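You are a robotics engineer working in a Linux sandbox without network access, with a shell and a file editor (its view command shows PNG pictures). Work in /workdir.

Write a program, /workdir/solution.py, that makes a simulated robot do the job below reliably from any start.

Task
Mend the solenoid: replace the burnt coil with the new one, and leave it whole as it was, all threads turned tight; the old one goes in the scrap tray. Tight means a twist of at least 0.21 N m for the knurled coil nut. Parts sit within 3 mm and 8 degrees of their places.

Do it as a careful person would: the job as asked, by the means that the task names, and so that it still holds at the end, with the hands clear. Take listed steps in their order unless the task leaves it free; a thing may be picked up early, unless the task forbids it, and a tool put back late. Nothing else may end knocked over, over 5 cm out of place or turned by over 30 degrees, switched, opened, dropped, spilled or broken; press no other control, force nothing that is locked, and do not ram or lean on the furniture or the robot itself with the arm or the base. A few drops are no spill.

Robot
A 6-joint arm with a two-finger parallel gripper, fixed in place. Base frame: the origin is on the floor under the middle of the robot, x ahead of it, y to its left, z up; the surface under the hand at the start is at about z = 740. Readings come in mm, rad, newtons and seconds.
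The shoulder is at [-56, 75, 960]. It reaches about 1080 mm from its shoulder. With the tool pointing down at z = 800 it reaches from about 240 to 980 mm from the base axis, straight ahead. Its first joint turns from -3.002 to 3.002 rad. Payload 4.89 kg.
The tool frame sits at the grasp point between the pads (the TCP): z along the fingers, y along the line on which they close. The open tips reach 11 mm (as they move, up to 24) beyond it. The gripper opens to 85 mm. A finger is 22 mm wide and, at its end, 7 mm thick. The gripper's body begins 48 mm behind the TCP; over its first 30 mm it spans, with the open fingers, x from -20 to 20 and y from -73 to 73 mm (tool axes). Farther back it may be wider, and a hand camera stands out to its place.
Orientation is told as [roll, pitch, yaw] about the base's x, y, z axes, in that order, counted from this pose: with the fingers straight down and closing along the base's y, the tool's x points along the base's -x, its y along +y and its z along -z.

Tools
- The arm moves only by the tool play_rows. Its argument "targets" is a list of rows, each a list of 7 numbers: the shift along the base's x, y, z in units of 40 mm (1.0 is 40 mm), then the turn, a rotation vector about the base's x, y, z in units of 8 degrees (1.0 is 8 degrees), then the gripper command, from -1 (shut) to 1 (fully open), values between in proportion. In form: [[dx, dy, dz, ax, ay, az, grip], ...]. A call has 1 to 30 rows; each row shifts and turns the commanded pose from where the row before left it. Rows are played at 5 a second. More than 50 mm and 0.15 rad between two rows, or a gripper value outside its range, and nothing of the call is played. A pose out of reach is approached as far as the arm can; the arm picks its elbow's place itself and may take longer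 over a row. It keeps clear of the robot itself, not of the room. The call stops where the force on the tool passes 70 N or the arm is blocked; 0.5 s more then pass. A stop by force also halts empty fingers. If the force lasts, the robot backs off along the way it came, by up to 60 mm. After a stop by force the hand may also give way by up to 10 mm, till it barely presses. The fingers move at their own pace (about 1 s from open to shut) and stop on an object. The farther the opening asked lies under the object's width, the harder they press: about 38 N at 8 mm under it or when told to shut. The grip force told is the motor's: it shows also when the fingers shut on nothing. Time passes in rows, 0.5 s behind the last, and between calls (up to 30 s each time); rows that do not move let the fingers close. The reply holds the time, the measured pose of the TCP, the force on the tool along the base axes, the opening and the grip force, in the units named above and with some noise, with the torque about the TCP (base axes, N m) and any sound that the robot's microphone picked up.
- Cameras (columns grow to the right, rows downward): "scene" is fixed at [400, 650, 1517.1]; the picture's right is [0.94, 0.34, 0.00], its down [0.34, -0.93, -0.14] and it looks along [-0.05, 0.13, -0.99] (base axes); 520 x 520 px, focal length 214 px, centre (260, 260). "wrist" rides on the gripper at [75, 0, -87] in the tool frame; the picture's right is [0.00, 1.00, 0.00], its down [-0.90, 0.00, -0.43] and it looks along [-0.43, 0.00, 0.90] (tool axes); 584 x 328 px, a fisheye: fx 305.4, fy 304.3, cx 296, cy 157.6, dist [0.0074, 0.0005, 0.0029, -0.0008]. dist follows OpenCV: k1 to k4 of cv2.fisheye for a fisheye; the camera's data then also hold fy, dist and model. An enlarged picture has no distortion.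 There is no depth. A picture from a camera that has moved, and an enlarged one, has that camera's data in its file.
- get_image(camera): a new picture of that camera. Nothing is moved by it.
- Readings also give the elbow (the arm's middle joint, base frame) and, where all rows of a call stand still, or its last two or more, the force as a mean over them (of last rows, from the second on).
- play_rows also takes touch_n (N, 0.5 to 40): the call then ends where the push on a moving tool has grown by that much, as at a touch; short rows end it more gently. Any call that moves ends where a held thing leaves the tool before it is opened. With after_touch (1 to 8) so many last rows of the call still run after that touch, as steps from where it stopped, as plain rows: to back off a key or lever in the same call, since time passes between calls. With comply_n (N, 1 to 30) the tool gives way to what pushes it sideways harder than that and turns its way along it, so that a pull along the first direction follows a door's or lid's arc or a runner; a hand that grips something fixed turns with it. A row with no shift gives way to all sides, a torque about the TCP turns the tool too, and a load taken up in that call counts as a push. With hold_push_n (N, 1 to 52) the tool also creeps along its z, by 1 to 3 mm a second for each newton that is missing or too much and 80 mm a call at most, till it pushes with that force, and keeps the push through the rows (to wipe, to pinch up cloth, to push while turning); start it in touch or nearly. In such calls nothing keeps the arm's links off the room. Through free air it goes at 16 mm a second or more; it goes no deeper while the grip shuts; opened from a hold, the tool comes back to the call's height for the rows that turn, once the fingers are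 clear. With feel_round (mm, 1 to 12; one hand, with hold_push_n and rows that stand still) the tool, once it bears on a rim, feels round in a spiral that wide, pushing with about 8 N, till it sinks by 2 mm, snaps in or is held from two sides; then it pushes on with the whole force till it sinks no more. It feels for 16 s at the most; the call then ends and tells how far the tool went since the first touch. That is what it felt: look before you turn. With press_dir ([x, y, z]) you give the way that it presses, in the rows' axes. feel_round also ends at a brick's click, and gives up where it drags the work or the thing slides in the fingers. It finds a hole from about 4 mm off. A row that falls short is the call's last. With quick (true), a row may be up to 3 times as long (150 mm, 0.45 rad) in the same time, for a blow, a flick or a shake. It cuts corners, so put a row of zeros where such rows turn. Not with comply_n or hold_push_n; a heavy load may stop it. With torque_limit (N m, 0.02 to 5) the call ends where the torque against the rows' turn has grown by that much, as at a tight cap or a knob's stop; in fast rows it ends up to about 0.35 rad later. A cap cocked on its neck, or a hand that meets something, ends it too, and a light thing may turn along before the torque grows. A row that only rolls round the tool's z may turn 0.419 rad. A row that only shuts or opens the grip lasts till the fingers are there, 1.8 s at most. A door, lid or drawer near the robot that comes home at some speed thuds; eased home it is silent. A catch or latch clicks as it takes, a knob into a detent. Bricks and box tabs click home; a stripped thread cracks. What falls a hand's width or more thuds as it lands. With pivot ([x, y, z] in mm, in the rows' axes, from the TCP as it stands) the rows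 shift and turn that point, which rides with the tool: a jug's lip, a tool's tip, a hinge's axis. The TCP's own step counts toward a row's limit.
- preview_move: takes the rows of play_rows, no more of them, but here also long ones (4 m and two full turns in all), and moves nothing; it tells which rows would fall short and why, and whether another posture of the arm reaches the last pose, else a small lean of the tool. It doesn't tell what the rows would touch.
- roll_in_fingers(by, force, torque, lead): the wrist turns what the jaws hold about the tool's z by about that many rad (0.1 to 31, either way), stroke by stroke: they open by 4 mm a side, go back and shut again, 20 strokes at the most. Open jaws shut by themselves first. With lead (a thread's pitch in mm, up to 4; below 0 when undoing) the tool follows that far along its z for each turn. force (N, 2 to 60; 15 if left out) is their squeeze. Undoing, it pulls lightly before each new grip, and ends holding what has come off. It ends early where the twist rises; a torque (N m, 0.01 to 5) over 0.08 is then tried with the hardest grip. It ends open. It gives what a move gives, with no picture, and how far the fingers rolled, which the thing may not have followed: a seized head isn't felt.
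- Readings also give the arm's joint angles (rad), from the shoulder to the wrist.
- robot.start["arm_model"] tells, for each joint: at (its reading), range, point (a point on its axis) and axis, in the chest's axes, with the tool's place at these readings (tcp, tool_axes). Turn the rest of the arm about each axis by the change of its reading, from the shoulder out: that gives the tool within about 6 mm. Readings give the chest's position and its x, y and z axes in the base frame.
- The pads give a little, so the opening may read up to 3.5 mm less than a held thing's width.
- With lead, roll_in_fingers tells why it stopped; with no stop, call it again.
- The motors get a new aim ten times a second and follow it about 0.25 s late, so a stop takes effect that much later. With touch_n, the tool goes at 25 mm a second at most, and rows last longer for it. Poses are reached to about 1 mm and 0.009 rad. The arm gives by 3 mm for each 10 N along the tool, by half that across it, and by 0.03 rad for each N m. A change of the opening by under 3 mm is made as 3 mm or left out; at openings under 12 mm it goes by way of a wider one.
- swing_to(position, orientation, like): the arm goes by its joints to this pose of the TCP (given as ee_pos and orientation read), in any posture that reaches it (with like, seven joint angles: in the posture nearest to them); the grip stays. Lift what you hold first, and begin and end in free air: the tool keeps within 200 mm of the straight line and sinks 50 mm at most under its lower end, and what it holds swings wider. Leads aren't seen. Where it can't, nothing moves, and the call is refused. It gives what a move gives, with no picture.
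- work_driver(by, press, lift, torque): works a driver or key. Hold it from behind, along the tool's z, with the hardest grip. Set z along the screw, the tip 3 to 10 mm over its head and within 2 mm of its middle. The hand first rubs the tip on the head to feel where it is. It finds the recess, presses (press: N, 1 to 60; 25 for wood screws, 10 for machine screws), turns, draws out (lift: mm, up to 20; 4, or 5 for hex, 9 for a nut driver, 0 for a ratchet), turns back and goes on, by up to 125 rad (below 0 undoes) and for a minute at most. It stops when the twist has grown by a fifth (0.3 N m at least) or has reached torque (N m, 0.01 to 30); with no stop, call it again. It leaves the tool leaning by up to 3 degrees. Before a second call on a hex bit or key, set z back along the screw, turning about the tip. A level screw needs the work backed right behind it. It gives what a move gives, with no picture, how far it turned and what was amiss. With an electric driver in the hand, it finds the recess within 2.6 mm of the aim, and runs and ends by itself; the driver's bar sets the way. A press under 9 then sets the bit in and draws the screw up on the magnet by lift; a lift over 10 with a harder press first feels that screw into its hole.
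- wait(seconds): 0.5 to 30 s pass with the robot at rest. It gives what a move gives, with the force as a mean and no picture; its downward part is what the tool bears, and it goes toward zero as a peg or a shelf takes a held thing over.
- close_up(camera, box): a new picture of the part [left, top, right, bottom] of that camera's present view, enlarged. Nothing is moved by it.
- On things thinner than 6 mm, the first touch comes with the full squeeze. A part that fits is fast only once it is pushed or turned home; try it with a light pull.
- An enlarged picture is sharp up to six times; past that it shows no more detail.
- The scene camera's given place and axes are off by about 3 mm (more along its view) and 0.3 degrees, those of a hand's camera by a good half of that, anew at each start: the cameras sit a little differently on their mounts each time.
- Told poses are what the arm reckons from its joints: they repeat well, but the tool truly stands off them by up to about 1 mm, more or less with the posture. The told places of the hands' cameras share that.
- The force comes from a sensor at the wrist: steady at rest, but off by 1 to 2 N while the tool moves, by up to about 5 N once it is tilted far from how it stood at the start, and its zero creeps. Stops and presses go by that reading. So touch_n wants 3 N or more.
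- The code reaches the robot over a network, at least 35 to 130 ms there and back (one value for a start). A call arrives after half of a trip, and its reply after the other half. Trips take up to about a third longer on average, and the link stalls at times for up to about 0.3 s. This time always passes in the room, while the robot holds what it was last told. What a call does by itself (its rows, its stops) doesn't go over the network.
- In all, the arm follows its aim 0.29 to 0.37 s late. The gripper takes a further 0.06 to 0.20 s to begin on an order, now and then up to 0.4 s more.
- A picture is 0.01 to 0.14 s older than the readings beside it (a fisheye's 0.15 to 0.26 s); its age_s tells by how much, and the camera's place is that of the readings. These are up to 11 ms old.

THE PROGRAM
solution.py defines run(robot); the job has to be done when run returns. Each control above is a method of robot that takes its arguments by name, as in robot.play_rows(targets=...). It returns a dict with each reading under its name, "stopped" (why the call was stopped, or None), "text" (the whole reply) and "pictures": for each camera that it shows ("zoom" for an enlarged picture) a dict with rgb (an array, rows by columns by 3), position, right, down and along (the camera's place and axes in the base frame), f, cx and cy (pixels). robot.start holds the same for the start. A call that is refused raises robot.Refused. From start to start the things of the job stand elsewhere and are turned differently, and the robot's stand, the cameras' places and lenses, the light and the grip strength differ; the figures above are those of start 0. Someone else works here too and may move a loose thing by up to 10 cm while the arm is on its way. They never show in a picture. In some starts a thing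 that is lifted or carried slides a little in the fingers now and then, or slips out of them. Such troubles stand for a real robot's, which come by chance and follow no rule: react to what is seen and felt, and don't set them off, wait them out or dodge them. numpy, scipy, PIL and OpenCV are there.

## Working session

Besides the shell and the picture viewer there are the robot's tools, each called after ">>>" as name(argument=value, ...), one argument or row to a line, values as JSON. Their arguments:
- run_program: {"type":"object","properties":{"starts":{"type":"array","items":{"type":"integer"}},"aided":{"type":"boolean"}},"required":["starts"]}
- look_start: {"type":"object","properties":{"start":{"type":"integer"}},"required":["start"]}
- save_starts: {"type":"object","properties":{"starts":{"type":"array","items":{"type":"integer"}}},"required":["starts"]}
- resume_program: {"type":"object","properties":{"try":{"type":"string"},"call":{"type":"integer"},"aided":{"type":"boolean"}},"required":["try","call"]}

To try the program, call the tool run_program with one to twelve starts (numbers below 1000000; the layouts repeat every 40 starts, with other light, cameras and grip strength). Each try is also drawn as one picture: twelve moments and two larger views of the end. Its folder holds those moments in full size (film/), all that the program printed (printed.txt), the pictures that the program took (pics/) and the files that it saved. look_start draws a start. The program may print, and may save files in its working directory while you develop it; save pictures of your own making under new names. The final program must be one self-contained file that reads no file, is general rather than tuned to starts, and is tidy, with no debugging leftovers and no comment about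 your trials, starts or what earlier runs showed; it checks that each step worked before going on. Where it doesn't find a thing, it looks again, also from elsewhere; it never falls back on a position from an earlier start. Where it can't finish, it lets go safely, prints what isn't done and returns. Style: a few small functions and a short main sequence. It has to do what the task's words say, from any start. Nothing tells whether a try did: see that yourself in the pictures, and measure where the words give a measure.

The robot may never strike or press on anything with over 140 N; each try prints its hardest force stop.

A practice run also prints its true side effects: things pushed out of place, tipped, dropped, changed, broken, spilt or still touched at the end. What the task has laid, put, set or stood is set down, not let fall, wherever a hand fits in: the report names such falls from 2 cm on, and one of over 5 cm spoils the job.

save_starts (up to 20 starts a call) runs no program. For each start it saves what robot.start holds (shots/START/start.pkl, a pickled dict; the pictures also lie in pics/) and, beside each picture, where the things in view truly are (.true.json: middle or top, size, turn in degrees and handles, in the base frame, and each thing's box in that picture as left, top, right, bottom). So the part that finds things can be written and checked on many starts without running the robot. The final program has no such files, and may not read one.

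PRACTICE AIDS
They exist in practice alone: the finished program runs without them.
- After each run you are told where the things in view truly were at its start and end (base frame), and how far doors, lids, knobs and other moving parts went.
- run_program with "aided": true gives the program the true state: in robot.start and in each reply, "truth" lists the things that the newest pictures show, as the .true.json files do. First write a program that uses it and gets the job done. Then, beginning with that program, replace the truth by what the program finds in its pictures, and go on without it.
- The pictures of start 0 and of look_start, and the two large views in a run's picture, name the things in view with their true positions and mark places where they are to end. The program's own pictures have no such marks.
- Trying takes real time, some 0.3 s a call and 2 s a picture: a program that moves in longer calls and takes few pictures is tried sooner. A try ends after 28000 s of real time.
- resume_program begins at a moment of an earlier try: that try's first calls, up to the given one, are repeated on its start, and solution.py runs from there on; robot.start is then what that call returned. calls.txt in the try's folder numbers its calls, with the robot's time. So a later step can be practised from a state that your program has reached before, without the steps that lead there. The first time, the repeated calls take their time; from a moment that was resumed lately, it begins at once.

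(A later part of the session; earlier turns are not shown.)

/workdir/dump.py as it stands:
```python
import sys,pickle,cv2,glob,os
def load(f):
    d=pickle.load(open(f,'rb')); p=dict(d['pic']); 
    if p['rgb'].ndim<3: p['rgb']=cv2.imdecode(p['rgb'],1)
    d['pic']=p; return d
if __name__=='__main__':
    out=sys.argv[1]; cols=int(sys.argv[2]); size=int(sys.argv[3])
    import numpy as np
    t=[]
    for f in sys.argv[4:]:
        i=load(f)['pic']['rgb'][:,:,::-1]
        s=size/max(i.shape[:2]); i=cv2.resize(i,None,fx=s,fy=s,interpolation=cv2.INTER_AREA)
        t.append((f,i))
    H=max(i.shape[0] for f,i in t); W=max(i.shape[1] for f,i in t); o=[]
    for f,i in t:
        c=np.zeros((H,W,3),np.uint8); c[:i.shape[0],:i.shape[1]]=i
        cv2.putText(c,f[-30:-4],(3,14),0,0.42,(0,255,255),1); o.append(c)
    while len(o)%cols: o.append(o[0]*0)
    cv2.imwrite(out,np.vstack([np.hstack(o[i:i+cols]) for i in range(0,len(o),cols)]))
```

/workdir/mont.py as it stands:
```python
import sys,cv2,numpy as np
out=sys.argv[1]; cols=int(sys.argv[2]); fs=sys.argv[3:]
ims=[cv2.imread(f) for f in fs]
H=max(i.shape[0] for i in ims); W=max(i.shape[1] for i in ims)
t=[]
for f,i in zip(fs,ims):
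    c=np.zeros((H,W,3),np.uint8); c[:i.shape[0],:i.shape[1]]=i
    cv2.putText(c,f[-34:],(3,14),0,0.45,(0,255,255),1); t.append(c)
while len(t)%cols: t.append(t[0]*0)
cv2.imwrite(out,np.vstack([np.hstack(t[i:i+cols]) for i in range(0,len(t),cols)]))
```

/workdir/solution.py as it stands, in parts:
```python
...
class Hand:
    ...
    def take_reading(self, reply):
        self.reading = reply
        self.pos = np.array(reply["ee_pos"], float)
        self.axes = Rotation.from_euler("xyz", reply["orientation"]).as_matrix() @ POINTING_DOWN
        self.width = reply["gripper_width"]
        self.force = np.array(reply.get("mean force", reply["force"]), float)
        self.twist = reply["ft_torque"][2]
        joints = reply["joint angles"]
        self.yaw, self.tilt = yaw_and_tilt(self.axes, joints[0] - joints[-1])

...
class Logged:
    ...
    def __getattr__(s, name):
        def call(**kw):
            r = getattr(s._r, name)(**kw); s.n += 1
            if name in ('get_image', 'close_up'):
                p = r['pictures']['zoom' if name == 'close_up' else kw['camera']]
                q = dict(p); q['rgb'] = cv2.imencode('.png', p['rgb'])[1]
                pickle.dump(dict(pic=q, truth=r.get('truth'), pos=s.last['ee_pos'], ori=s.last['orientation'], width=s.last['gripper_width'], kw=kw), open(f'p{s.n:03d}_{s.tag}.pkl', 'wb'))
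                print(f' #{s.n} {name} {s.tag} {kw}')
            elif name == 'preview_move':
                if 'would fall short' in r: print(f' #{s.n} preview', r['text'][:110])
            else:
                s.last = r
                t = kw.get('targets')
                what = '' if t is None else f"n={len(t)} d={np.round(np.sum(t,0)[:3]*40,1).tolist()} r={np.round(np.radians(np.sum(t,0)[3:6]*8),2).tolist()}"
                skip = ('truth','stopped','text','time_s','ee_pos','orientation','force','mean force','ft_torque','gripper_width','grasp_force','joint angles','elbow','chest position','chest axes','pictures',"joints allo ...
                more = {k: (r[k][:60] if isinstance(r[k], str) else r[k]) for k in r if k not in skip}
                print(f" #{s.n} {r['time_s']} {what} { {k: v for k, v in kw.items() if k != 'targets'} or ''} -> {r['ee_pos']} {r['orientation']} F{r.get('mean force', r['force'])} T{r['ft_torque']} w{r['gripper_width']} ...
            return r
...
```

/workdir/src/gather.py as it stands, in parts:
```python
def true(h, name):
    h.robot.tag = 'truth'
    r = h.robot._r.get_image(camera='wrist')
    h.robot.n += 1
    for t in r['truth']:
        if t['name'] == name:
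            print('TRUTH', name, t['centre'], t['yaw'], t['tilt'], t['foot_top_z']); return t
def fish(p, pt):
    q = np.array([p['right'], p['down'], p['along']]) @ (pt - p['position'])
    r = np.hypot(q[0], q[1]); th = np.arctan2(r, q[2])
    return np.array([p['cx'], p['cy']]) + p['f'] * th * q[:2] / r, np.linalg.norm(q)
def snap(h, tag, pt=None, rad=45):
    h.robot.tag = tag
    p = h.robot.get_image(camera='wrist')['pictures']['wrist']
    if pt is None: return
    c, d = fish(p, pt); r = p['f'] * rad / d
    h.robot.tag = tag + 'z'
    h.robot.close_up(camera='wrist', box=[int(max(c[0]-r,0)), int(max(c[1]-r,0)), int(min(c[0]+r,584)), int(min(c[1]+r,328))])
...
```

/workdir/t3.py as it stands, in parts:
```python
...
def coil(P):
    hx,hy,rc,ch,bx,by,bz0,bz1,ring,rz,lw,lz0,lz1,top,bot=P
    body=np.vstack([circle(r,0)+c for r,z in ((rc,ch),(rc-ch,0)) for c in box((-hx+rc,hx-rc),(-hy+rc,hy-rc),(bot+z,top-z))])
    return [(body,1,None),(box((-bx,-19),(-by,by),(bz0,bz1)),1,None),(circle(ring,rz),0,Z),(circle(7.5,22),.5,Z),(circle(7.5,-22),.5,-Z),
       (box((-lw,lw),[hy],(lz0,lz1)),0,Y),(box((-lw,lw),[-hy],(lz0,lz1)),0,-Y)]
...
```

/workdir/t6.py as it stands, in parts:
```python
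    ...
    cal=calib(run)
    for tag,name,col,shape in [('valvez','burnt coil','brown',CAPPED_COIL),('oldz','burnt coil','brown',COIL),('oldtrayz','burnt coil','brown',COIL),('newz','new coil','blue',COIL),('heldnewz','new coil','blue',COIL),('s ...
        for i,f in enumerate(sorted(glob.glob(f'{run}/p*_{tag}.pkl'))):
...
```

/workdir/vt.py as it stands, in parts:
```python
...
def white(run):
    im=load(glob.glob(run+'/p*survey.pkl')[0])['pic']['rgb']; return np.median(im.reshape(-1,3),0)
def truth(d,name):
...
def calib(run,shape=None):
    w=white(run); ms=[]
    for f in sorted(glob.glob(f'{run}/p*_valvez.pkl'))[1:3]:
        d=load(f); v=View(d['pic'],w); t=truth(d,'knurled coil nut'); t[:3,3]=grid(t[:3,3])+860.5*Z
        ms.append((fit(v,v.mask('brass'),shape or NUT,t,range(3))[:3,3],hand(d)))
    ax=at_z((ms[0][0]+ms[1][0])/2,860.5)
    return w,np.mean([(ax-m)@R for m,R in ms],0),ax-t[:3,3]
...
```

```bash
cd /workdir; cat > src/a_geometry.py <<'E'
"""Replace the burnt coil of a solenoid valve. Lengths are in mm, angles in rad, poses are 4 x 4 matrices."""
from dataclasses import dataclass

import cv2
import numpy as np
from numpy.linalg import inv, norm
from scipy.spatial.transform import Rotation

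X, Y, Z = np.eye(3)
QUARTER = np.pi / 2


class Trouble(Exception):
    """A move did not turn out as it should."""


def turn(vector):
    return Rotation.from_rotvec(vector).as_matrix()


def rotvec(matrix):
    return Rotation.from_matrix(matrix[:3, :3]).as_rotvec()


def pose(origin, axes=np.eye(3)):
    frame = np.eye(4)
    frame[:3, :3], frame[:3, 3] = axes[:3, :3], origin
    return frame


def level(origin, yaw):
    return pose(origin, turn(yaw * Z))


def place(frame):
    return frame[:3, 3]


def carried(frame, points):
    return np.asarray(points, float) @ frame[:3, :3].T + place(frame)


def nudged(frame, shift, swing=(0, 0, 0)):
    return pose(place(frame) + shift, turn(swing) @ frame[:3, :3])


def at_height(point, z):
    return np.array([point[0], point[1], z], float)


def bearing(vector):
    return np.arctan2(vector[1], vector[0])


def wrapped(angle):
    return (angle + np.pi) % (2 * np.pi) - np.pi


def circle(radius, z, count=32):
    angles = np.linspace(0, 2 * np.pi, count, endpoint=False)
    return np.c_[radius * np.cos(angles), radius * np.sin(angles), np.full(count, z)]


def box(xs, ys, zs):
    return np.stack(np.meshgrid(xs, ys, zs), -1).reshape(-1, 3).astype(float)
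E
cat > src/b_vision.py <<'E'


# A shape is a list of convex patches: points, share of the part's colour (0.5: either way), the way it faces.
NUT = [(np.vstack([circle(r, z) for r, z in ((13.4, -6.5), (14.15, -5.8), (14.15, 5.8), (13.4, 6.5))]), 1, None),
       (circle(6.4, 6.5), 0.5, Z), (circle(6.4, -6.5), 0.5, -Z)]
COIL = [(box((-34, -24), (-9, 9), (-8, 12)), 0, None),
        (box((-24.3, -19), (-13.6, 13.6), (-12, 15.7)), 1, None),
        (np.vstack([circle(4, 0, 16) + corner for corner in box((-15, 15), (-16, 16), (-22, 22))]), 1, None),
        (circle(12.8, 22), 0, Z), (circle(7.5, 22), 0.5, Z), (circle(7.5, -22), 0.5, -Z),
        (box((-13.3, 13.3), [20], (-7, 11.7)), 0, Y), (box((-13.3, 13.3), [-20], (-7, 11.7)), 0, -Y)]
TRAY = [(box((-65, 65), (-85, 85), (-15, 15)), 1, None)]
# Lowest hue, highest hue, least chroma.
RED, BROWN, BRASS, BLUE = (-15, 8, 0.2), (8, 27, 0.06), (27, 62, 0.1), (210, 237, 0.2)


@dataclass(eq=False)
class Part:
    name: str
    colour: tuple
    shape: list
    free: tuple  # which of x, y, z and the turns about them a picture can tell
    rests: tuple = (0 * Z,)  # turns from upright that it can lie in
    at: np.ndarray = None

    def __post_init__(self):
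        self.points = np.vstack([points for points, _, _ in self.shape])
        self.radius = norm(self.points, axis=1).max()

    def lowest(self, at):
        return carried(at, self.points)[:, 2].min()

    def resting(self, spot, axes):
        at = pose(spot, axes)
        return nudged(at, (spot[2] - self.lowest(at)) * Z)

    def ways_to_lie(self, spot):
        return [self.resting(spot, turn(k * QUARTER / 2 * Z) @ turn(rest)) for rest in self.rests for k in range(8)]

    def upright(self):
        return self.at[2, 2] > 0.8


class View:
    """A picture with its camera; white is the colour of the bench top in it."""

    def __init__(self, picture, white=None, offset=0):
        self.picture = picture
        self.axes = np.array([picture["right"], picture["down"], picture["along"]], float)
        self.origin = np.array(picture["position"], float) + offset
        self.white = np.median(picture["rgb"], axis=(0, 1)) if white is None else white
        balanced = cv2.GaussianBlur(np.float32(picture["rgb"] / self.white), (0, 0), 1.0)
        self.hsv = cv2.cvtColor(balanced, cv2.COLOR_RGB2HSV)

    def pixels(self, points):
        x, y, depth = self.axes @ (np.reshape(points, (-1, 3)) - self.origin).T
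        f, scale = self.picture["f"], 1 / np.maximum(depth, 1.0)
        if self.picture.get("model") == "fisheye":
            aside = np.hypot(x, y) + 1e-9
            angle = np.arctan2(aside, depth)
            scale = angle * np.polyval([*self.picture["dist"][::-1], 1], angle ** 2) / aside
        return np.c_[f * scale * x + self.picture["cx"], self.picture.get("fy", f) * scale * y + self.picture["cy"]]

    def mask(self, colour):
        hue, saturation, value = cv2.split(self.hsv)
        low, high, least = colour
        chroma = saturation * value * ((hue - low) % 360 < high - low) * (saturation > 0.18)
        return np.float32(chroma > np.maximum(least, 0.5 * cv2.dilate(chroma, np.ones((7, 7)))))

    def patches(self, part, height):
        """Places within reach, at that height, with a patch of about the part's colour and size; the best first."""
        steps = np.arange(-1000, 1000, 4)
        grid = box(steps, steps, [height])
        where = np.float32(self.pixels(grid)).reshape(len(steps), len(steps), 2)
        plan = cv2.remap(self.mask(part.colour), where, None, cv2.INTER_LINEAR)
        score = cv2.GaussianBlur(plan, (0, 0), part.radius / 8) - cv2.GaussianBlur(plan, (0, 0), part.radius / 3)
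        peaks = (score > 0.08) & (score == cv2.dilate(score, np.ones((9, 9))))
        found = grid[peaks.ravel()][np.argsort(-score[peaks])]
        return [spot for spot in found if norm(spot[:2]) < 1020]

    def draw(self, shape, at):
        canvas = np.zeros(self.hsv.shape[:2], np.uint8)
        eye = carried(inv(at), self.origin)
        for points, share, facing in shape:
            if facing is None or facing @ (eye - points[0]) > 0:
                outline = cv2.convexHull(np.int32(self.pixels(carried(at, points)) * 16))
                cv2.fillConvexPoly(canvas, outline, int(200 * share), shift=4)
        return canvas


def softened(image, blur):
    small = cv2.resize(image, None, fx=0.25, fy=0.25, interpolation=cv2.INTER_AREA)
    return cv2.GaussianBlur(np.float32(small), (0, 0), blur / 4).ravel()


def fit(view, mask, shape, at, free, blurs):
    """Shift and turn a shape till its drawing covers the mask. Gives how well it does (1 at best) and the pose."""
    def drawn(step=np.zeros(6)):
        return view.draw(shape, nudged(at, step[:3], step[3:]))

    def misfit():
        drawing = drawn()
        return (200 * mask - drawing) * (drawing != 100)

    for blur in blurs:
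        steps = np.diag([1, 1, 1, 0.05, 0.05, 0.05])[list(free)] * blur / 8
        slopes = np.array([softened(drawn(step), blur) - softened(drawn(-step), blur) for step in steps]) / 2
        normal = slopes @ slopes.T
        normal += np.eye(len(steps)) * (1e-3 * normal.diagonal().mean() + 1)
        step = np.clip(np.linalg.solve(normal, slopes @ softened(misfit(), blur)), -3, 3) @ steps
        at = nudged(at, step[:3], step[3:])
    near = cv2.dilate(view.draw([(points, 1, None) for points, _, _ in shape], at), np.ones((25, 25))) > 0
    return 1 - (np.abs(misfit())[near].sum() + 1) / (drawn().sum() + 1), at


def recognise(view, part, guesses, free):
    mask = view.mask(part.colour)
    if len(guesses) > 1:
        rough = [fit(view, mask, part.shape, guess, (0, 1, 5), (48, 32, 24, 16, 8)) for guess in guesses]
        guesses = [at for _, at in sorted(rough, key=lambda result: -result[0])[:6]]
    fine = [fit(view, mask, part.shape, guess, free, (24, 24, 16, 16, 8, 8, 8, 4, 4, 4)) for guess in guesses]
    return max(fine, key=lambda result: result[0])
E
cat > src/c_hand.py <<'E'


FINGERTIPS = 23.5  # beyond the grasp point
WRIST_RANGE = 2.75


class Hand:
    """The gripper. In its frame the fingers point along -z and close along y, and the camera sits towards -x."""

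    def __init__(self, robot):
        self.robot, self.opening, self.held, self.grip = robot, 85, None, None
        self.read(robot.start)
        self.aim = self.at
        self.skew = wrapped(robot.start["joint angles"][0] - bearing(place(self.at)))

    def read(self, reply):
        self.at = pose(reply["ee_pos"], Rotation.from_euler("xyz", reply["orientation"]).as_matrix())
        self.width, self.twist = reply["gripper_width"], reply["ft_torque"][2]

    def middle(self, point):
        """The yaw that leaves the wrist in the middle of its range."""
        return bearing(point) + self.skew

    def way(self, goal, speed=150, count=None):
        """Poses from the present aim to the goal, five to the second, the wrist turning within its range."""
        ends = []
        for frame in (self.aim, goal):
            tilt, middle = Rotation.align_vectors(frame[:3, 2], Z)[0].as_rotvec(), self.middle(place(frame))
            ends.append(np.r_[place(frame), tilt, middle + wrapped(bearing(turn(-tilt) @ frame[:3, 0]) - middle)])
        change = ends[1] - ends[0]
        count = count or int(max(norm(change[:3]) * 5 / speed, norm(change[3:]) / 0.135)) + 1
        return [pose(p[:3], turn(p[3:6]) @ turn(p[6] * Z)) for p in np.linspace(*ends, count + 1)[1:]]

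    def rows(self, poses):
        return [[*(place(b) - place(a)) / 40, *np.degrees(rotvec(b @ inv(a))) / 8, self.opening / 42.5 - 1]
                for a, b in zip([self.aim] + poses, poses)]

    def follow(self, poses, **limits):
        """Play the poses; True if the robot stopped on the way."""
        for first in range(0, len(poses), 30):
            lot = poses[first:first + 30]
            reply = self.robot.play_rows(targets=self.rows(lot), **limits)
            self.read(reply)
            shift, swing = place(self.at) - place(lot[-1]), rotvec(self.at @ inv(lot[-1]))
            self.aim = nudged(lot[-1], shift * (1 if norm(shift) > 1.5 else 0.3),
                              swing * (1 if norm(swing) > 0.015 else 0.3))
            if self.held:
                self.held.at = self.at @ self.grip
                if self.width < 10 or "left the tool" in (reply["stopped"] or ""):
                    name, self.held = self.held.name, None
                    self.robot.wait(seconds=4)
                    raise Trouble(f"the {name} slipped out of the fingers")
            if reply["stopped"]:
                return True
        return False

    def move(self, goal, speed=150, **limits):
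        return self.follow(self.way(goal, speed), **limits)

    def rest(self):
        self.follow([self.aim] * 2)

    def leaning(self, goal):
        """The goal, with the fingers leaning outwards as far as it takes to reach it from above."""
        across = turn(bearing(place(goal)) * Z) @ -Y
        for angle in np.radians([0, 3, 6, 9, 12, 16, 20]):
            above = nudged(goal, 65 * Z + 5 * np.cross(Z, across), angle * across)
            if "would fall short" not in self.robot.preview_move(targets=self.rows(self.way(above, count=8))):
                return nudged(goal, 0, angle * across)
        raise Trouble("the place is out of reach")

    def open(self, opening):
        self.held, self.opening = None, min(opening, 85)
        self.follow([self.aim] * 3)

    def close_on(self, part, width):
        self.opening = 0
        self.follow([self.aim] * 3)
        if abs(self.width - width) > 5:
            raise Trouble(f"the fingers missed the {part.name}")

    def hold(self, part):
        self.held, self.grip = part, inv(self.at) @ part.at
E
cat > src/d_bench.py <<'E'


# Heights over the middle of a seated coil.
BENCH_TOP, NUT_SEATED, NUT_FREE = -92, 28.5, 38.5
# Tops of the valve's plate, body and coil, to keep the hand clear of.
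VALVE_TOPS = np.vstack([box(np.linspace(*xs, 12), np.linspace(*ys, 18), [z]) for xs, ys, z in
                        (((-45, 45), (-75, 75), -81), ((-38, 38), (-54, 54), -24), ((-34, 19), (-20, 20), 35))])
TRAY_RIM = np.vstack([box((-65, 65), np.arange(-85, 86, 5), [15]), box(np.arange(-65, 66, 5), (-85, 85), [15])])
COIL_RESTS = (0 * X, QUARTER * X, -QUARTER * X, QUARTER * Y, -0.7 * Y, np.pi * X)


def clearance(points, hand, opening):
    """How far the points stay from the fingers, knuckles, body and camera of a hand that comes from above."""
    x, y, z = carried(inv(hand), points).T
    y, half = np.abs(y), opening / 2
    blocks = ((-11, 11, half, half + 9, -FINGERTIPS), (-12, 12, half, half + 16, -2), (-18, 18, half, half + 33, 18),
              (-20, 20, 0, 68, 48), (-40, 40, 0, 45, 78), (-100, 0, 0, 30, 65))
    return min(np.max([x0 - x, x - x1, y0 - y, y - y1, z0 - z], axis=0).min() for x0, x1, y0, y1, z0 in blocks)


class Bench:
    """What is known of the work place, and the ways to find, pick up and put down its parts."""

    def __init__(self, robot):
        self.robot, self.hand = robot, Hand(robot)
        self.tray = Part("scrap tray", RED, TRAY, (0, 1, 5))
        self.valve = Part("valve", BROWN, COIL + [(NUT[0][0] + NUT_SEATED * Z, 0, None)], (0, 1, 2, 5))
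        self.nut = Part("coil nut", BRASS, NUT, (0, 1, 2, 5), (0 * X, QUARTER * Y))
        self.old = Part("burnt coil", BROWN, COIL, range(6), COIL_RESTS)
        self.new = Part("new coil", BLUE, COIL, range(6), COIL_RESTS)
        self.top, self.camera_error, self.bumps = 740.0, np.zeros(3), []
        self.wide, self.wide_from = View(robot.start["pictures"]["wrist"]), self.hand.at

    def from_valve(self, point):
        return np.inf if self.valve.at is None else norm((point - place(self.valve.at))[:2])

    def travel(self, goal):
        """Go to the goal, or to just above it where it lies low: close over the bench, and high over the valve."""
        hand = self.hand
        hang = place(hand.at)[2] - hand.held.lowest(hand.held.at) if hand.held else FINGERTIPS

        def raised(frame):
            floor = self.top + hang + np.clip(263 - 2 * self.from_valve(place(frame)), 55, 143)
            return nudged(frame, max(floor - place(frame)[2], 0) * Z)

        rise = raised(hand.aim)
        if place(rise)[2] > place(hand.aim)[2] + 2 and hand.move(rise, 50, touch_n=25):
            raise Trouble("the hand is caught")
        if hand.follow([raised(frame) for frame in hand.way(raised(goal), 100 if hand.held else 120)]):
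            raise Trouble("the arm stopped on its way")

    def look_over(self, point, height=185):
        spot = at_height(point * np.clip(norm(point[:2]), 380, 830) / norm(point[:2]), self.top + height)
        if self.from_valve(point) < 30 and height < 200:
            spot = at_height(point, self.top + 170)
        self.hand.opening = 85
        self.travel(level(spot, self.hand.middle(spot)))

    def sees(self, part, guesses, free=None, least=0.85):
        """Take a close picture of the first guess's place, and note the part's pose if it is there."""
        self.hand.rest()
        point = carried(self.wide_from @ inv(self.hand.at), place(guesses[0]))
        half = self.wide.picture["f"] * (part.radius + 25) / norm(point - self.wide.origin)
        middle, size = self.wide.pixels(point)[0], self.wide.hsv.shape[1::-1]
        corners = np.clip([middle - half, middle + half], 0, size).astype(int)
        if (corners[1] - corners[0] < half).any():
            return False
        picture = self.robot.close_up(camera="wrist", box=corners.ravel().tolist())["pictures"]["zoom"]
        view = View(picture, self.wide.white, self.hand.at[:3, :3] @ self.camera_error)
        score, at = recognise(view, part, guesses, free or part.free)
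        if score < least or part.lowest(at) < self.top - 15:
            return False
        part.at = at
        return True

    def places_to_look(self, part, near, height):
        """Patches of the part's colour, seen from high over a place and then from all round it."""
        tried = []
        for offset in [0 * Z, *circle(220, 0, 4), *circle(450, 0, 6)]:
            self.look_over(near + offset, 320)
            self.hand.rest()
            picture = self.robot.get_image(camera="wrist")["pictures"]["wrist"]
            self.wide, self.wide_from = View(picture, None if self.valve.at is None else self.wide.white), self.hand.at
            for spot in sorted(self.wide.patches(part, height + min(part.radius, 30) / 2)[:8], key=lambda p: norm(p - near)):
                if all(norm(spot - other) > 12 for other in tried):
                    tried.append(spot)
                    yield at_height(spot, height)

    def find(self, part, near=None):
        deck = self.top - BENCH_TOP - 22
        if part.at is not None:
            near = place(part.at)
            self.look_over(near)
            ground = at_height(near, self.top) if self.from_valve(near) > 30 else at_height(place(self.valve.at), deck)
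            if self.sees(part, part.ways_to_lie(ground) + [part.at]):
                return
        for spot in self.places_to_look(part, near, deck if part is self.valve else self.top):
            self.look_over(spot)
            if self.sees(part, part.ways_to_lie(spot)):
                return
        raise Trouble(f"the {part.name} is not to be seen")

    def obstacles(self, but):
        loose = [carried(part.at, part.points) for part in (self.nut, self.old, self.new)
                 if part is not but and part.at is not None]
        return np.vstack([carried(self.valve.at, VALVE_TOPS), carried(self.tray.at, TRAY_RIM), *loose, *self.bumps])

    def choose_grip(self, part):
        """The hand's pose and the width for a grip, and its turn from the grip that would serve best.

        That one has the camera on the terminals' side, or on the side that is to come up when the part is tipped.
        """
        x, _, z = part.at[:3, :3].T
        if part is not self.nut:
            best, costs = bearing(x if abs(x[2]) < 0.7 else -z), {0: 0, np.pi: 1, QUARTER: 4, -QUARTER: 4}
        elif part.upright():
            best, costs = bearing(self.valve.at[:, 0]), {off: abs(off) for off in np.arange(-11, 13) * np.pi / 12}
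        else:
            best, costs = bearing(z), {0: 0, np.pi: 0}
        choices, points = [], self.obstacles(part)
        for off, cost in costs.items():
            hand = level(place(part.at) + (20 if part is self.nut else 18) * Z, best + off)
            across = carried(inv(hand) @ part.at, part.points)[:, 1]
            hand, width = hand @ pose((across.min() + across.max()) / 2 * Y), np.ptp(across)
            if abs(wrapped(best + off - self.hand.middle(place(hand)))) < WRIST_RANGE:
                room = 3 if self.from_valve(place(hand)) < 10 else clearance(points, hand, width + 12)
                choices.append((min(room, 3) - cost, hand, width, 0 if part is self.nut else off))
        return max(choices, key=lambda choice: choice[0])[1:]

    def pick(self, part):
        """Grip the part after a last look from just above it; gives the turn from the best grip."""
        hand = self.hand
        planned, width, _ = self.choose_grip(part)
        hand.opening = min(width + 12, 85)
        self.travel(hand.leaning(planned))
        if not self.sees(part, [part.at]):
            raise Trouble(f"the {part.name} is no longer there")
        grip, width, off = self.choose_grip(part)
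        grip = hand.leaning(grip)
        self.travel(grip)
        if hand.move(grip, 25, touch_n=6):
            raise Trouble(f"the fingers met something on their way to the {part.name}")
        hand.close_on(part, width)
        if part is self.nut and part.upright():
            part.at = level(place(part.at), bearing(grip[:, 0]))
        hand.hold(part)
        return off

    def lower(self, goal, touch, slack):
        """Feel the way down to the goal and let go there."""
        hand, part = self.hand, self.hand.held
        hand.move(nudged(goal, max(place(hand.aim)[2] - place(goal)[2], 0) * Z))
        touched = hand.move(nudged(goal, (slack + 4) * Z), 25, touch_n=touch + 3)
        touched = touched or hand.move(nudged(goal, -(slack + 5) * Z), 8, touch_n=touch)
        if not touched or place(hand.at)[2] > place(goal)[2] + slack:
            self.bumps.append(place(part.at))
            raise Trouble(f"the {part.name} did not come to rest where it should")
        hand.open(hand.width + 12)

    def lay(self, spot, yaw=None, tip=0.0):
        """Set the held part down on a spot, with the hand at that yaw and tipped camera up by so much."""
        hand, middle = self.hand, self.hand.middle(spot)
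        as_it_is = middle + np.clip(wrapped(bearing(hand.aim[:, 0]) - middle), -2.5, 2.5)
        self.travel(hand.leaning(level(spot + 40 * Z, as_it_is)))
        axes = turn((middle if yaw is None else yaw) * Z) @ turn(tip * Y)
        goal = hand.leaning(hand.held.resting(spot, axes @ hand.grip[:3, :3]) @ inv(hand.grip))
        self.travel(goal)
        self.lower(goal, 4, 8)

    def free_spot(self):
        """A place in front of the valve with room for the held part."""
        points, room = self.obstacles(self.hand.held), 50 if self.hand.held is self.nut else 105
        spots = [carried(self.valve.at, turn(angle * Z) @ (-far * X) + BENCH_TOP * Z)
                 for far in (100, 130, 160, 190) for angle in (0, 0.35, -0.35, 0.7, -0.7)]
        return max(spots, key=lambda spot: min(norm((points - spot)[:, :2], axis=1).min(), room))

    def fetch(self, part):
        """Pick the part up. True if it is held ready to be fitted; else it is set down in a better way."""
        off, hand = self.pick(part), self.hand
        askew = part is self.nut and part.lowest(part.at) > self.top + 3
        if off == 0 and part.upright() and not askew:
            return True
        spot = self.free_spot()
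        if off == 0 and not part.upright():
            self.lay(spot, hand.middle(spot) + 2.1, np.radians(65))
        else:
            self.lay(spot, hand.middle(spot) + off / 2)
        return False

    def put_on_valve(self, height, touch):
        hand, part = self.hand, self.hand.held
        seat = nudged(self.valve.at, height * Z)
        self.travel(seat @ inv(hand.grip))
        if not self.sees(part, [part.at]):
            raise Trouble(f"the {part.name} has shifted in the fingers")
        hand.hold(part)
        self.lower(seat @ inv(hand.grip), touch, 2.5)

    def let_go(self):
        if self.hand.held:
            self.lay(self.free_spot())
        elif self.hand.opening == 0:
            self.hand.open(self.hand.width + 12)
E
cat > src/e_job.py <<'E'


PITCH = 1.75
SWING = 2.5  # a stroke on the nut turns it by twice this
STROKE_LEAD = PITCH * SWING / np.pi
TIGHT = 0.3  # N m; 0.21 is asked for


def over_nut(bench, height, swing):
    """The hand's pose on a nut that stands so high, with the wrist turned from its middle by swing."""
    point = place(bench.valve.at) + (height + 20) * Z
    return level(point, bench.hand.middle(point) + swing)


def grip_nut(bench, height, swing):
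    hand, grip = bench.hand, over_nut(bench, height, swing)
    hand.open(40)
    if place(hand.at)[2] > place(grip)[2] + 15:
        bench.travel(grip)
        if hand.move(grip, 25, touch_n=6):
            raise Trouble("the fingers met something on their way to the nut")
    hand.move(grip)
    hand.close_on(bench.nut, 28)


def nut_height(bench):
    """How high the nut stands on the stud; None if it is not on it."""
    bench.look_over(place(bench.valve.at))
    if bench.sees(bench.nut, [nudged(bench.valve.at, (NUT_SEATED + 5) * Z)], free=[2], least=0.6):
        return (place(bench.nut.at) - place(bench.valve.at))[2]
    return None


def snug_up(bench, zero):
    """Turn on in small steps; True once the twist shows that the nut is tight."""
    hand, twists = bench.hand, []
    for _ in range(30):
        step = nudged(hand.aim, 0, -0.015 * Z)
        hand.follow([step, step])
        twists.append(hand.twist - zero)
        if np.sum(np.array(twists) > TIGHT) >= 2 or np.sum(np.array(twists) > 0.8 * TIGHT) >= 7:
            return True
    return False


def find_parts(bench):
    """Find tray, valve and new coil; measure the valve's axis from two sides and its height by touch."""
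    hand, valve, nut = bench.hand, bench.valve, bench.nut
    scene = View(bench.robot.get_image(camera="scene")["pictures"]["scene"])
    valve.at = None
    bench.find(bench.tray, [*scene.patches(bench.tray, bench.top), place(hand.at)][0])
    bench.find(valve, place(bench.tray.at))
    sights = []
    for swing in (-QUARTER, QUARTER):
        bench.travel(over_nut(bench, NUT_SEATED + 40, swing))
        if not (bench.sees(valve, [valve.at]) and bench.sees(nut, [nudged(valve.at, NUT_SEATED * Z)])):
            raise Trouble("the nut on the valve is not to be seen")
        sights.append((place(nut.at), hand.at[:3, :3], bearing(valve.at[:, 0])))
    middle = (sights[0][0] + sights[1][0]) / 2
    hand.opening = 0
    bench.travel(level(middle, hand.middle(middle)))
    if not hand.move(nudged(hand.aim, (middle[2] + FINGERTIPS - 6 - place(hand.aim)[2]) * Z), 8, touch_n=3):
        raise Trouble("the nut on the valve is not to be felt")
    middle[2] = place(hand.at)[2] - FINGERTIPS - 6.5
    bench.camera_error += np.mean([(middle - seen) @ axes for seen, axes, _ in sights], axis=0)
    valve.at = level(middle - NUT_SEATED * Z, sights[0][2] + wrapped(sights[1][2] - sights[0][2]) / 2)
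    bench.top, bench.old.at = place(valve.at)[2] + BENCH_TOP, valve.at
    bench.find(bench.new, place(valve.at))
    return True


def take_off_nut(bench):
    hand, height = bench.hand, nut_height(bench)
    if height is None:
        bench.find(bench.nut)
        return True
    for _ in range(12):
        grip_nut(bench, height, -SWING)
        height = min(height + STROKE_LEAD, NUT_FREE)
        hand.move(over_nut(bench, height, SWING))
        if not hand.move(nudged(hand.aim, 8 * Z), 10, touch_n=8):
            bench.nut.at = nudged(hand.at, -20 * Z)
            hand.hold(bench.nut)
            bench.lay(bench.free_spot())
            return True
    raise Trouble("the nut does not come off")


def scrap_old_coil(bench):
    bench.find(bench.tray)
    bench.find(bench.old)
    inside = np.abs(carried(inv(bench.tray.at) @ bench.old.at, bench.old.points)[:, :2]) < (65, 85)
    if inside.all() and bench.old.lowest(bench.old.at) < bench.top + 10:
        return True
    bench.pick(bench.old)
    bench.lay(at_height(place(bench.tray.at), bench.top + 4))
    return False


def fit_new_coil(bench):
    bench.find(bench.new)
    error = inv(bench.valve.at) @ bench.new.at
    if norm(place(error)) < 2.8 and norm(rotvec(error)) < np.radians(6):
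        return True
    if bench.fetch(bench.new):
        bench.put_on_valve(0, 10)
    return False


def put_on_nut(bench):
    hand, height = bench.hand, nut_height(bench)
    if height is None:
        bench.find(bench.nut)
        if bench.fetch(bench.nut):
            bench.put_on_valve(NUT_FREE, 4)
        return False
    zero = hand.twist
    for _ in range(13):
        grip_nut(bench, height, SWING)
        height = max(height - STROKE_LEAD, NUT_SEATED)
        if hand.move(over_nut(bench, height, 0.3 - SWING), torque_limit=0.13) and snug_up(bench, zero):
            hand.open(40)
            height = nut_height(bench)
            return height is not None and height < NUT_SEATED + 2
    raise Trouble("the nut does not come tight")


def carry_out(bench, step):
    """Repeat a step till it sees that its work is done."""
    for _ in range(10):
        try:
            bench.let_go()
            if step(bench):
                return True
        except (Trouble, bench.robot.Refused) as trouble:
            print(f"{step.__name__}: {trouble}")
    return False


def withdraw(bench):
    bench.let_go()
    bench.look_over(place(bench.hand.at) * 0.8, 320)
    return True


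def run(robot):
    bench = Bench(robot)
    steps = [find_parts, take_off_nut, scrap_old_coil, fit_new_coil, put_on_nut]
    while steps and carry_out(bench, steps[0]):
        steps.pop(0)
    carry_out(bench, withdraw)
    print("Not done: " + ", ".join(step.__name__ for step in steps) if steps else "The solenoid is mended.")
E
cat > t7.py <<'E'
import pickle,json
from vt import *
tray=Part('t',RED,TRAY,(0,1,5)); valve=Part('v',BROWN,COIL+[(NUT[0][0]+28.5*Z,0,None)],(0,1,2,5)); new=Part('n',BLUE,COIL,range(6)); nut=Part('n',BRASS,NUT,range(3))
for s in range(20):
    st=pickle.load(open(f'shots/{s}/start.pkl','rb')); tr=json.load(open(glob.glob(f'shots/{s}/pics/*scene.true.json')[0]))
    tr=tr if isinstance(tr,list) else list(tr.values())[0]
    c=[np.array(t.get('centre',t.get('middle')),float) for t in tr if 'tray' in t['name']][0]
    p=View(st['pictures']['scene']).patches(tray,755)
    print(s,[np.round((x-c)[:2]).tolist() for x in p],np.median(st['pictures']['wrist']['rgb'],axis=(0,1)))
for run in runs:
    d=load(glob.glob(run+'/p*survey.pkl')[0]); v=View(d['pic']); T={t['name']:np.array(t['centre'],float) for t in d['truth']}
    print(run,v.white)
    for part,h,n in ((valve,825,'burnt coil'),(new,755,'new coil'),(nut,747,'burnt coil')):
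        print('   ',part.name,[np.round((x-T.get(n,0))[:2]).astype(int).tolist() for x in v.patches(part,h)])
E
python3 t7.py
```

```text
Traceback (most recent call last):
  File "/workdir/t7.py", line 7, in <module>
    c=[np.array(t.get('centre',t.get('middle')),float) for t in tr if 'tray' in t['name']][0]
                                                                ^^
TypeError: 'float' object is not iterable
```

```bash
cd /workdir; head -c 700 shots/0/pics/*scene.true.json; sed -i "s/tr=tr if isinstance(tr,list) else list(tr.values())\[0\]/tr=[x for x in tr.values() if isinstance(x,list)][0]/" t7.py; python3 t7.py
```

```text
{"time_s": 0.0, "things": [{"name": "new coil", "centre": [278.0, 770.0, 762.0], "size": [40.0, 53.0, 44.0], "yaw": 86.0, "tilt": 0, "foot_top_z": [740.0, 784.0], "box": [229, 237, 246, 253]}, {"name": "knurled coil nut", "centre": [537.0, 608.0, 860.0], "size": [28.0, 28.0, 13.0], "yaw": -45.0, "tilt": 0, "foot_top_z": [854.0, 867.0], "box": [294, 313, 304, 323]}, {"name": "burnt coil", "centre": [532.0, 603.0, 832.0], "size": [40.0, 53.0, 44.0], "yaw": -45.0, "tilt": 0, "foot_top_z": [810.0, 854.0], "box": [286, 308, 306, 326]}, {"name": "scrap tray", "top": [700.0, 474.0, 744.0], "size": [160.0, 120.0], "yaw": -45.0}]}0 [[nan, nan]] [163. 163. 151.]
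1 [[nan, nan]] [102. 110.  93.]
2 [[nan, nan]] [145. 144. 141.]
3 [[nan, nan]] [175. 175. 170.]
4 [[nan, nan]] [155. 152. 144.]
5 [[nan, nan]] [131. 135. 119.]
6 [[nan, nan]] [111. 122. 110.]
7 [[nan, nan]] [149. 150. 151.]
8 [[nan, nan]] [192. 192. 189.]
9 [[nan, nan]] [144. 145. 154.]
10 [[nan, nan]] [149. 162. 150.]
11 [[nan, nan]] [135. 143. 147.]
12 [[nan, nan]] [193. 184. 177.]
13 [[nan, nan]] [140. 144. 133.]
14 [[nan, nan]] [164. 162. 153.]
15 [[nan, nan]] [142. 148. 150.]
16 [[nan, nan]] [155. 157. 153.]
17 [[nan, nan]] [154. 158. 150.]
18 [[nan, nan]] [164. 164. 159.]
19 [[nan, nan]] [158. 155. 142.]Traceback (most recent call last):
  File "/workdir/t7.py", line 11, in <module>
    d=load(glob.glob(run+'/p*survey.pkl')[0]); v=View(d['pic']); T={t['name']:np.array(t['centre'],float) for t in d['truth']}
                                                                                       ~^^^^^^^^^^
KeyError: 'centre'
```

```bash
cd /workdir; sed -i "s/t.get('centre',t.get('middle'))/t.get('centre',t.get('top'))/; s/np.array(t\['centre'\],float) for t in d/np.array(t.get('centre',t.get('top')),float) for t in d/" t7.py; python3 t7.py | cut -c1-170
```

```text
0 [[0.0, 2.0]] [163. 163. 151.]
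1 [[2.0, 15.0]] [102. 110.  93.]
2 [[24.0, 22.0]] [145. 144. 141.]
3 [[9.0, -1.0]] [175. 175. 170.]
4 [[6.0, 4.0]] [155. 152. 144.]
5 [[6.0, 23.0]] [131. 135. 119.]
6 [[2.0, 15.0]] [111. 122. 110.]
7 [[9.0, 1.0]] [149. 150. 151.]
8 [[17.0, 30.0]] [192. 192. 189.]
9 [[9.0, 19.0]] [144. 145. 154.]
10 [[31.0, 46.0]] [149. 162. 150.]
11 [[2.0, -4.0]] [135. 143. 147.]
12 [[8.0, 22.0]] [193. 184. 177.]
13 [[17.0, 23.0]] [140. 144. 133.]
14 [[1.0, 4.0]] [164. 162. 153.]
15 [[7.0, 1.0]] [142. 148. 150.]
16 [[12.0, 8.0]] [155. 157. 153.]
17 [[13.0, 34.0]] [154. 158. 150.]
18 [[11.0, -1.0]] [164. 164. 159.]
19 [[14.0, 4.0]] [158. 155. 142.]
runs/009_start11 [144. 151. 155.]
    v [[2, -5]]
    n [[-4, 0]]
    n [[-10, 15], [22, -17], [50, 39]]
runs/009_start4 [172. 169. 160.]
    v [[-2, -1]]
    n [[-8, 0]]
    n [[18, -13], [46, 47], [-14, 19]]
runs/009_start9 [170. 170. 180.]
    v [[5, 2]]
    n [[2, 6], [534, -466]]
    n [[-7, 22], [53, 46], [25, -14]]
runs/012_start1 [179. 174. 166.]
    v [[2, 2]]
    n [[-2, 7]]
    n [[-10, 22], [22, -10], [50, 46]]
runs/012_start2 [142. 142. 140.]
    v [[0, -3]]
    n [[4, -3], [540, -635]]
    n [[52, 41], [-8, 17], [24, -15]]
runs/012_start3 [166. 168. 165.]
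    v [[1, -2]]
    n [[0, 5]]
    n [[-11, 18], [21, -14], [49, 46]]
runs/012_start5 [181. 181. 172.]
    v [[-2, -2]]
    n [[3, -12]]
    n [[46, 46], [18, -14], [-14, 18]]
runs/012_start6 [188. 187. 185.]
    v [[2, -6]]
    n [[7, -4]]
    n [[50, 42], [-10, 18], [22, -14]]
runs/012_start7 [179. 180. 178.]
    v [[1, 0]]
    n [[1, -10]]
    n [[21, -16], [-11, 20], [49, 44]]
```

```bash
cd /workdir; cat > src/z_dev.py <<'E'


import builtins, time as _time, traceback
LOG = open('log.txt', 'w')
def log(*a): builtins.print(*a, file=LOG, flush=True)
def print(*a): builtins.print(*a); log('PRINT', *a)
class Logged:
    def __init__(s, robot):
        s._r = robot; s.start = robot.start; s.Refused = robot.Refused; s.n = 0; s.truth = None; s.t = 0
    def __getattr__(s, name):
        def call(**kw):
            s.n += 1
            try: r = getattr(s._r, name)(**kw)
            except s.Refused as e: log(f' #{s.n} REFUSED {name} {e}'); raise
            if name in ('get_image', 'close_up'):
                s.truth = r.get('truth'); log(f' #{s.n} {name} {kw}')
            elif name == 'preview_move':
                if 'would fall short' in r: log(f' #{s.n} preview', r['text'][:150].replace('\n', ' '))
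            else:
                t = kw.get('targets'); s.t = r['time_s']
                what = '' if t is None else f"n={len(t)} d={np.round(np.sum(t,0)[:3]*40,1).tolist()} r={np.round(np.radians(np.sum(t,0)[3:6]*8),2).tolist()}"
                skip = ('truth','stopped','text','time_s','ee_pos','orientation','force','mean force','ft_torque','gripper_width','grasp_force','joint angles','elbow','chest position','chest axes','pictures',"joints allow a turn about the tool's z of")
                more = {k: (r[k][:70] if isinstance(r[k], str) else r[k]) for k in r if k not in skip}
                log(f" #{s.n} {r['time_s']} {what} { {k: v for k, v in kw.items() if k != 'targets'} or ''} -> {r['ee_pos']} {r['orientation']} F{r.get('mean force', r['force'])} T{r['ft_torque'][2]} w{r['gripper_width']} g{r['grasp_force']} {more or ''}")
            return r
        return call
_recognise = recognise
def recognise(view, part, guesses, free):
    t0 = _time.process_time(); score, at = _recognise(view, part, guesses, free)
    names = {'coil nut': 'knurled coil nut', 'valve': 'burnt coil'}; note = ''
    for t in ROBOT.truth or []:
        if t['name'] == names.get(part.name, part.name):
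            c = place(at) if part.name in ('coil nut', 'scrap tray') else carried(at, [-7.5, 0, 0])
            note = f"err {np.round(c - t.get('centre', t.get('top')), 1).tolist()} true yaw {t['yaw']} tilt {t.get('tilt')}"
    log(f"SEES {part.name} {score:.3f} {np.round(place(at),1).tolist()} yaw {np.degrees(bearing(at[:,0])):.1f} z-axis {np.round(at[:3,2],2).tolist()} {note} cpu {_time.process_time()-t0:.1f}")
    im = view.picture['rgb'][:, :, ::-1].copy()
    im[cv2.morphologyEx(np.uint8(view.mask(part.colour)), cv2.MORPH_GRADIENT, np.ones((2, 2))) > 0] = (255, 0, 255)
    im[cv2.morphologyEx(view.draw(part.shape, at), cv2.MORPH_GRADIENT, np.ones((2, 2))) > 0] = (0, 255, 0)
    cv2.putText(im, f'{part.name} {score:.2f}', (3, 36), 0, 0.7, (0, 255, 255), 2)
    cv2.imwrite(f's{ROBOT.n:03d}.jpg', im)
    return score, at
_carry_out = carry_out
def carry_out(bench, step):
    log('STEP', step.__name__); return _carry_out(bench, step)
_run = run
def run(robot):
    global ROBOT
    ROBOT = Logged(robot)
    _run(ROBOT)
    print('calls', ROBOT.n, 'time', ROBOT.t)
E
cat > build.sh <<'E'
#!/bin/sh
cd /workdir; cat src/a_geometry.py src/b_vision.py src/c_hand.py src/d_bench.py src/e_job.py "$@" > solution.py; python3 -m py_compile solution.py && wc -l solution.py
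E
chmod +x build.sh; ./build.sh src/z_dev.py
```

```text
674 solution.py
```

>>> run_program(
  starts=[1],
  aided=true,
)

```text
start 1: the program ran to its end; ended at 837 s after 544 calls; force stops 0; side effects: none; picture: runs/013_start1/film.png
truly, at the start (base frame, mm): new coil middle [478.0, 689.0, 762.0], turned 47.0 degrees; burnt coil middle [638.0, 638.0, 832.0], turned -45.0 degrees; scrap tray top [806.0, 509.0, 744.0], turned -45.0 degrees
truly, at the end (base frame, mm): new coil middle [478.0, 689.0, 762.0], turned 47.0 degrees; knurled coil nut middle [574.0, 573.0, 746.0], turned -59.0 degrees; burnt coil middle [799.0, 507.0, 766.0], turned -67.0 degrees; scrap tray top [806.0, 509.0, 744.0], turned -45.0 degrees; scrap tray middle [806.0, 509.0, 755.0], turned -45.0 degrees
scrap_old_coil: the scrap tray is not to be seen
scrap_old_coil: the scrap tray is not to be seen
scrap_old_coil: the scrap tray is not to be seen
scrap_old_coil: the scrap tray is not to be seen
scrap_old_coil: the scrap tray is not to be seen
scrap_old_coil: the scrap tray is not to be seen
scrap_old_coil: the scrap tray is not to be seen
scrap_old_coil: the scrap tray is not to be seen
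scrap_old_coil: the scrap tray is not to be seen
Not done: scrap_old_coil, fit_new_coil, put_on_nut
calls 544 time 836.6
```

```bash
cd /workdir; grep -v "^ #" runs/013_start1/log.txt | cut -c1-200 | head -32; cd runs/013_start1; python3 ../../mont.py ../../v/a.png 5 $(ls s*.jpg | head -15); python3 -c "
import cv2;i=cv2.imread('../../v/a.png');cv2.imwrite('../../v/a.png',cv2.resize(i,None,fx=.6,fy=.6,interpolation=cv2.INTER_AREA))"
```

```text
STEP find_parts
SEES scrap tray 0.932 [808.4, 510.6, 755.0] yaw 44.5 z-axis [0.0, 0.0, 1.0] err [2.4, 1.6, 0.0] true yaw -45.0 tilt 0 cpu 0.4
SEES valve 0.925 [645.3, 645.3, 831.3] yaw 45.1 z-axis [0.0, 0.0, 1.0] err [2.0, 2.0, -0.7] true yaw -45.0 tilt 0 cpu 0.5
SEES valve 0.907 [644.8, 642.9, 832.0] yaw 45.3 z-axis [0.0, 0.0, 1.0] err [1.5, -0.5, 0.0] true yaw -45.0 tilt 0 cpu 0.0
SEES coil nut 0.988 [644.4, 643.5, 862.1] yaw 42.8 z-axis [0.0, 0.0, 1.0] err [1.4, 0.5, 2.1] true yaw -45.0 tilt 0 cpu 0.0
SEES valve 0.918 [643.8, 643.5, 833.2] yaw 45.0 z-axis [0.0, 0.0, 1.0] err [0.4, 0.2, 1.2] true yaw -45.0 tilt 0 cpu 0.0
SEES coil nut 0.989 [643.9, 643.4, 862.2] yaw 47.4 z-axis [0.0, 0.0, 1.0] err [0.9, 0.4, 2.2] true yaw -45.0 tilt 0 cpu 0.0
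SEES new coil 0.956 [472.4, 694.7, 762.8] yaw 137.4 z-axis [-0.0, -0.0, 1.0] err [-0.0, 0.6, 0.8] true yaw 47.0 tilt 0 cpu 1.3
STEP take_off_nut
SEES coil nut 0.967 [644.2, 643.4, 860.9] yaw 45.1 z-axis [0.0, 0.0, 1.0] err [1.2, 0.4, 0.9] true yaw -45.0 tilt 0 cpu 0.0
STEP scrap_old_coil
SEES scrap tray 0.929 [807.3, 510.1, 755.0] yaw 44.6 z-axis [0.0, 0.0, 1.0] err [1.3, 1.1, 0.0] true yaw -45.0 tilt 0 cpu 0.3
SEES burnt coil 0.935 [644.9, 644.4, 830.8] yaw 45.8 z-axis [-0.02, -0.02, 1.0] err [1.7, 1.0, -1.4] true yaw -45.0 tilt 0 cpu 1.4
SEES burnt coil 0.933 [644.8, 644.6, 830.9] yaw 45.0 z-axis [-0.02, -0.02, 1.0] err [1.5, 1.3, -1.3] true yaw -45.0 tilt 0 cpu 0.0
SEES scrap tray 0.817 [807.6, 509.9, 755.0] yaw 44.6 z-axis [0.0, 0.0, 1.0] err [1.6, 0.9, 0.0] true yaw -45.0 tilt 0 cpu 0.3
SEES scrap tray 0.817 [807.2, 509.6, 755.6] yaw 44.8 z-axis [0.0, 0.0, 1.0] err [1.2, 0.6, 0.6] true yaw -45.0 tilt 0 cpu 0.3
SEES scrap tray 0.828 [806.8, 510.0, 755.6] yaw 45.1 z-axis [0.0, 0.0, 1.0] err [0.8, 1.0, 0.6] true yaw -45.0 tilt 0 cpu 0.3
SEES scrap tray 0.717 [806.5, 509.3, 755.6] yaw 45.6 z-axis [0.0, 0.0, 1.0] err [0.5, 0.3, 0.6] true yaw -45.0 tilt 0 cpu 0.3
PRINT scrap_old_coil: the scrap tray is not to be seen
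SEES scrap tray 0.814 [807.8, 509.7, 755.0] yaw 44.6 z-axis [0.0, 0.0, 1.0] err [1.8, 0.7, 0.0] true yaw -45.0 tilt 0 cpu 0.3
SEES scrap tray 0.816 [807.6, 509.8, 755.6] yaw 44.7 z-axis [0.0, 0.0, 1.0] err [1.6, 0.8, 0.6] true yaw -45.0 tilt 0 cpu 0.3
SEES scrap tray 0.829 [806.7, 509.9, 755.6] yaw 45.1 z-axis [0.0, 0.0, 1.0] err [0.7, 0.9, 0.6] true yaw -45.0 tilt 0 cpu 0.3
SEES scrap tray 0.717 [806.8, 509.8, 755.6] yaw 45.6 z-axis [0.0, 0.0, 1.0] err [0.8, 0.8, 0.6] true yaw -45.0 tilt 0 cpu 0.3
SEES scrap tray 0.776 [807.8, 509.3, 755.6] yaw 44.6 z-axis [0.0, 0.0, 1.0] err [1.8, 0.3, 0.6] true yaw -45.0 tilt 0 cpu 0.2
PRINT scrap_old_coil: the scrap tray is not to be seen
SEES scrap tray 0.814 [807.3, 509.5, 755.6] yaw 44.7 z-axis [0.0, 0.0, 1.0] err [1.3, 0.5, 0.6] true yaw -45.0 tilt 0 cpu 0.3
SEES scrap tray 0.816 [807.1, 509.4, 755.6] yaw 44.7 z-axis [0.0, 0.0, 1.0] err [1.1, 0.4, 0.6] true yaw -45.0 tilt 0 cpu 0.3
SEES scrap tray 0.827 [806.8, 510.1, 755.6] yaw 45.2 z-axis [0.0, 0.0, 1.0] err [0.8, 1.1, 0.6] true yaw -45.0 tilt 0 cpu 0.3
SEES scrap tray 0.713 [806.6, 509.3, 755.6] yaw 45.6 z-axis [0.0, 0.0, 1.0] err [0.6, 0.3, 0.6] true yaw -45.0 tilt 0 cpu 0.3
SEES scrap tray 0.773 [807.4, 508.8, 755.6] yaw 44.6 z-axis [0.0, 0.0, 1.0] err [1.4, -0.2, 0.6] true yaw -45.0 tilt 0 cpu 0.3
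PRINT scrap_old_coil: the scrap tray is not to be seen
SEES scrap tray 0.814 [807.5, 509.7, 755.0] yaw 44.6 z-axis [0.0, 0.0, 1.0] err [1.5, 0.7, 0.0] true yaw -45.0 tilt 0 cpu 0.3
```

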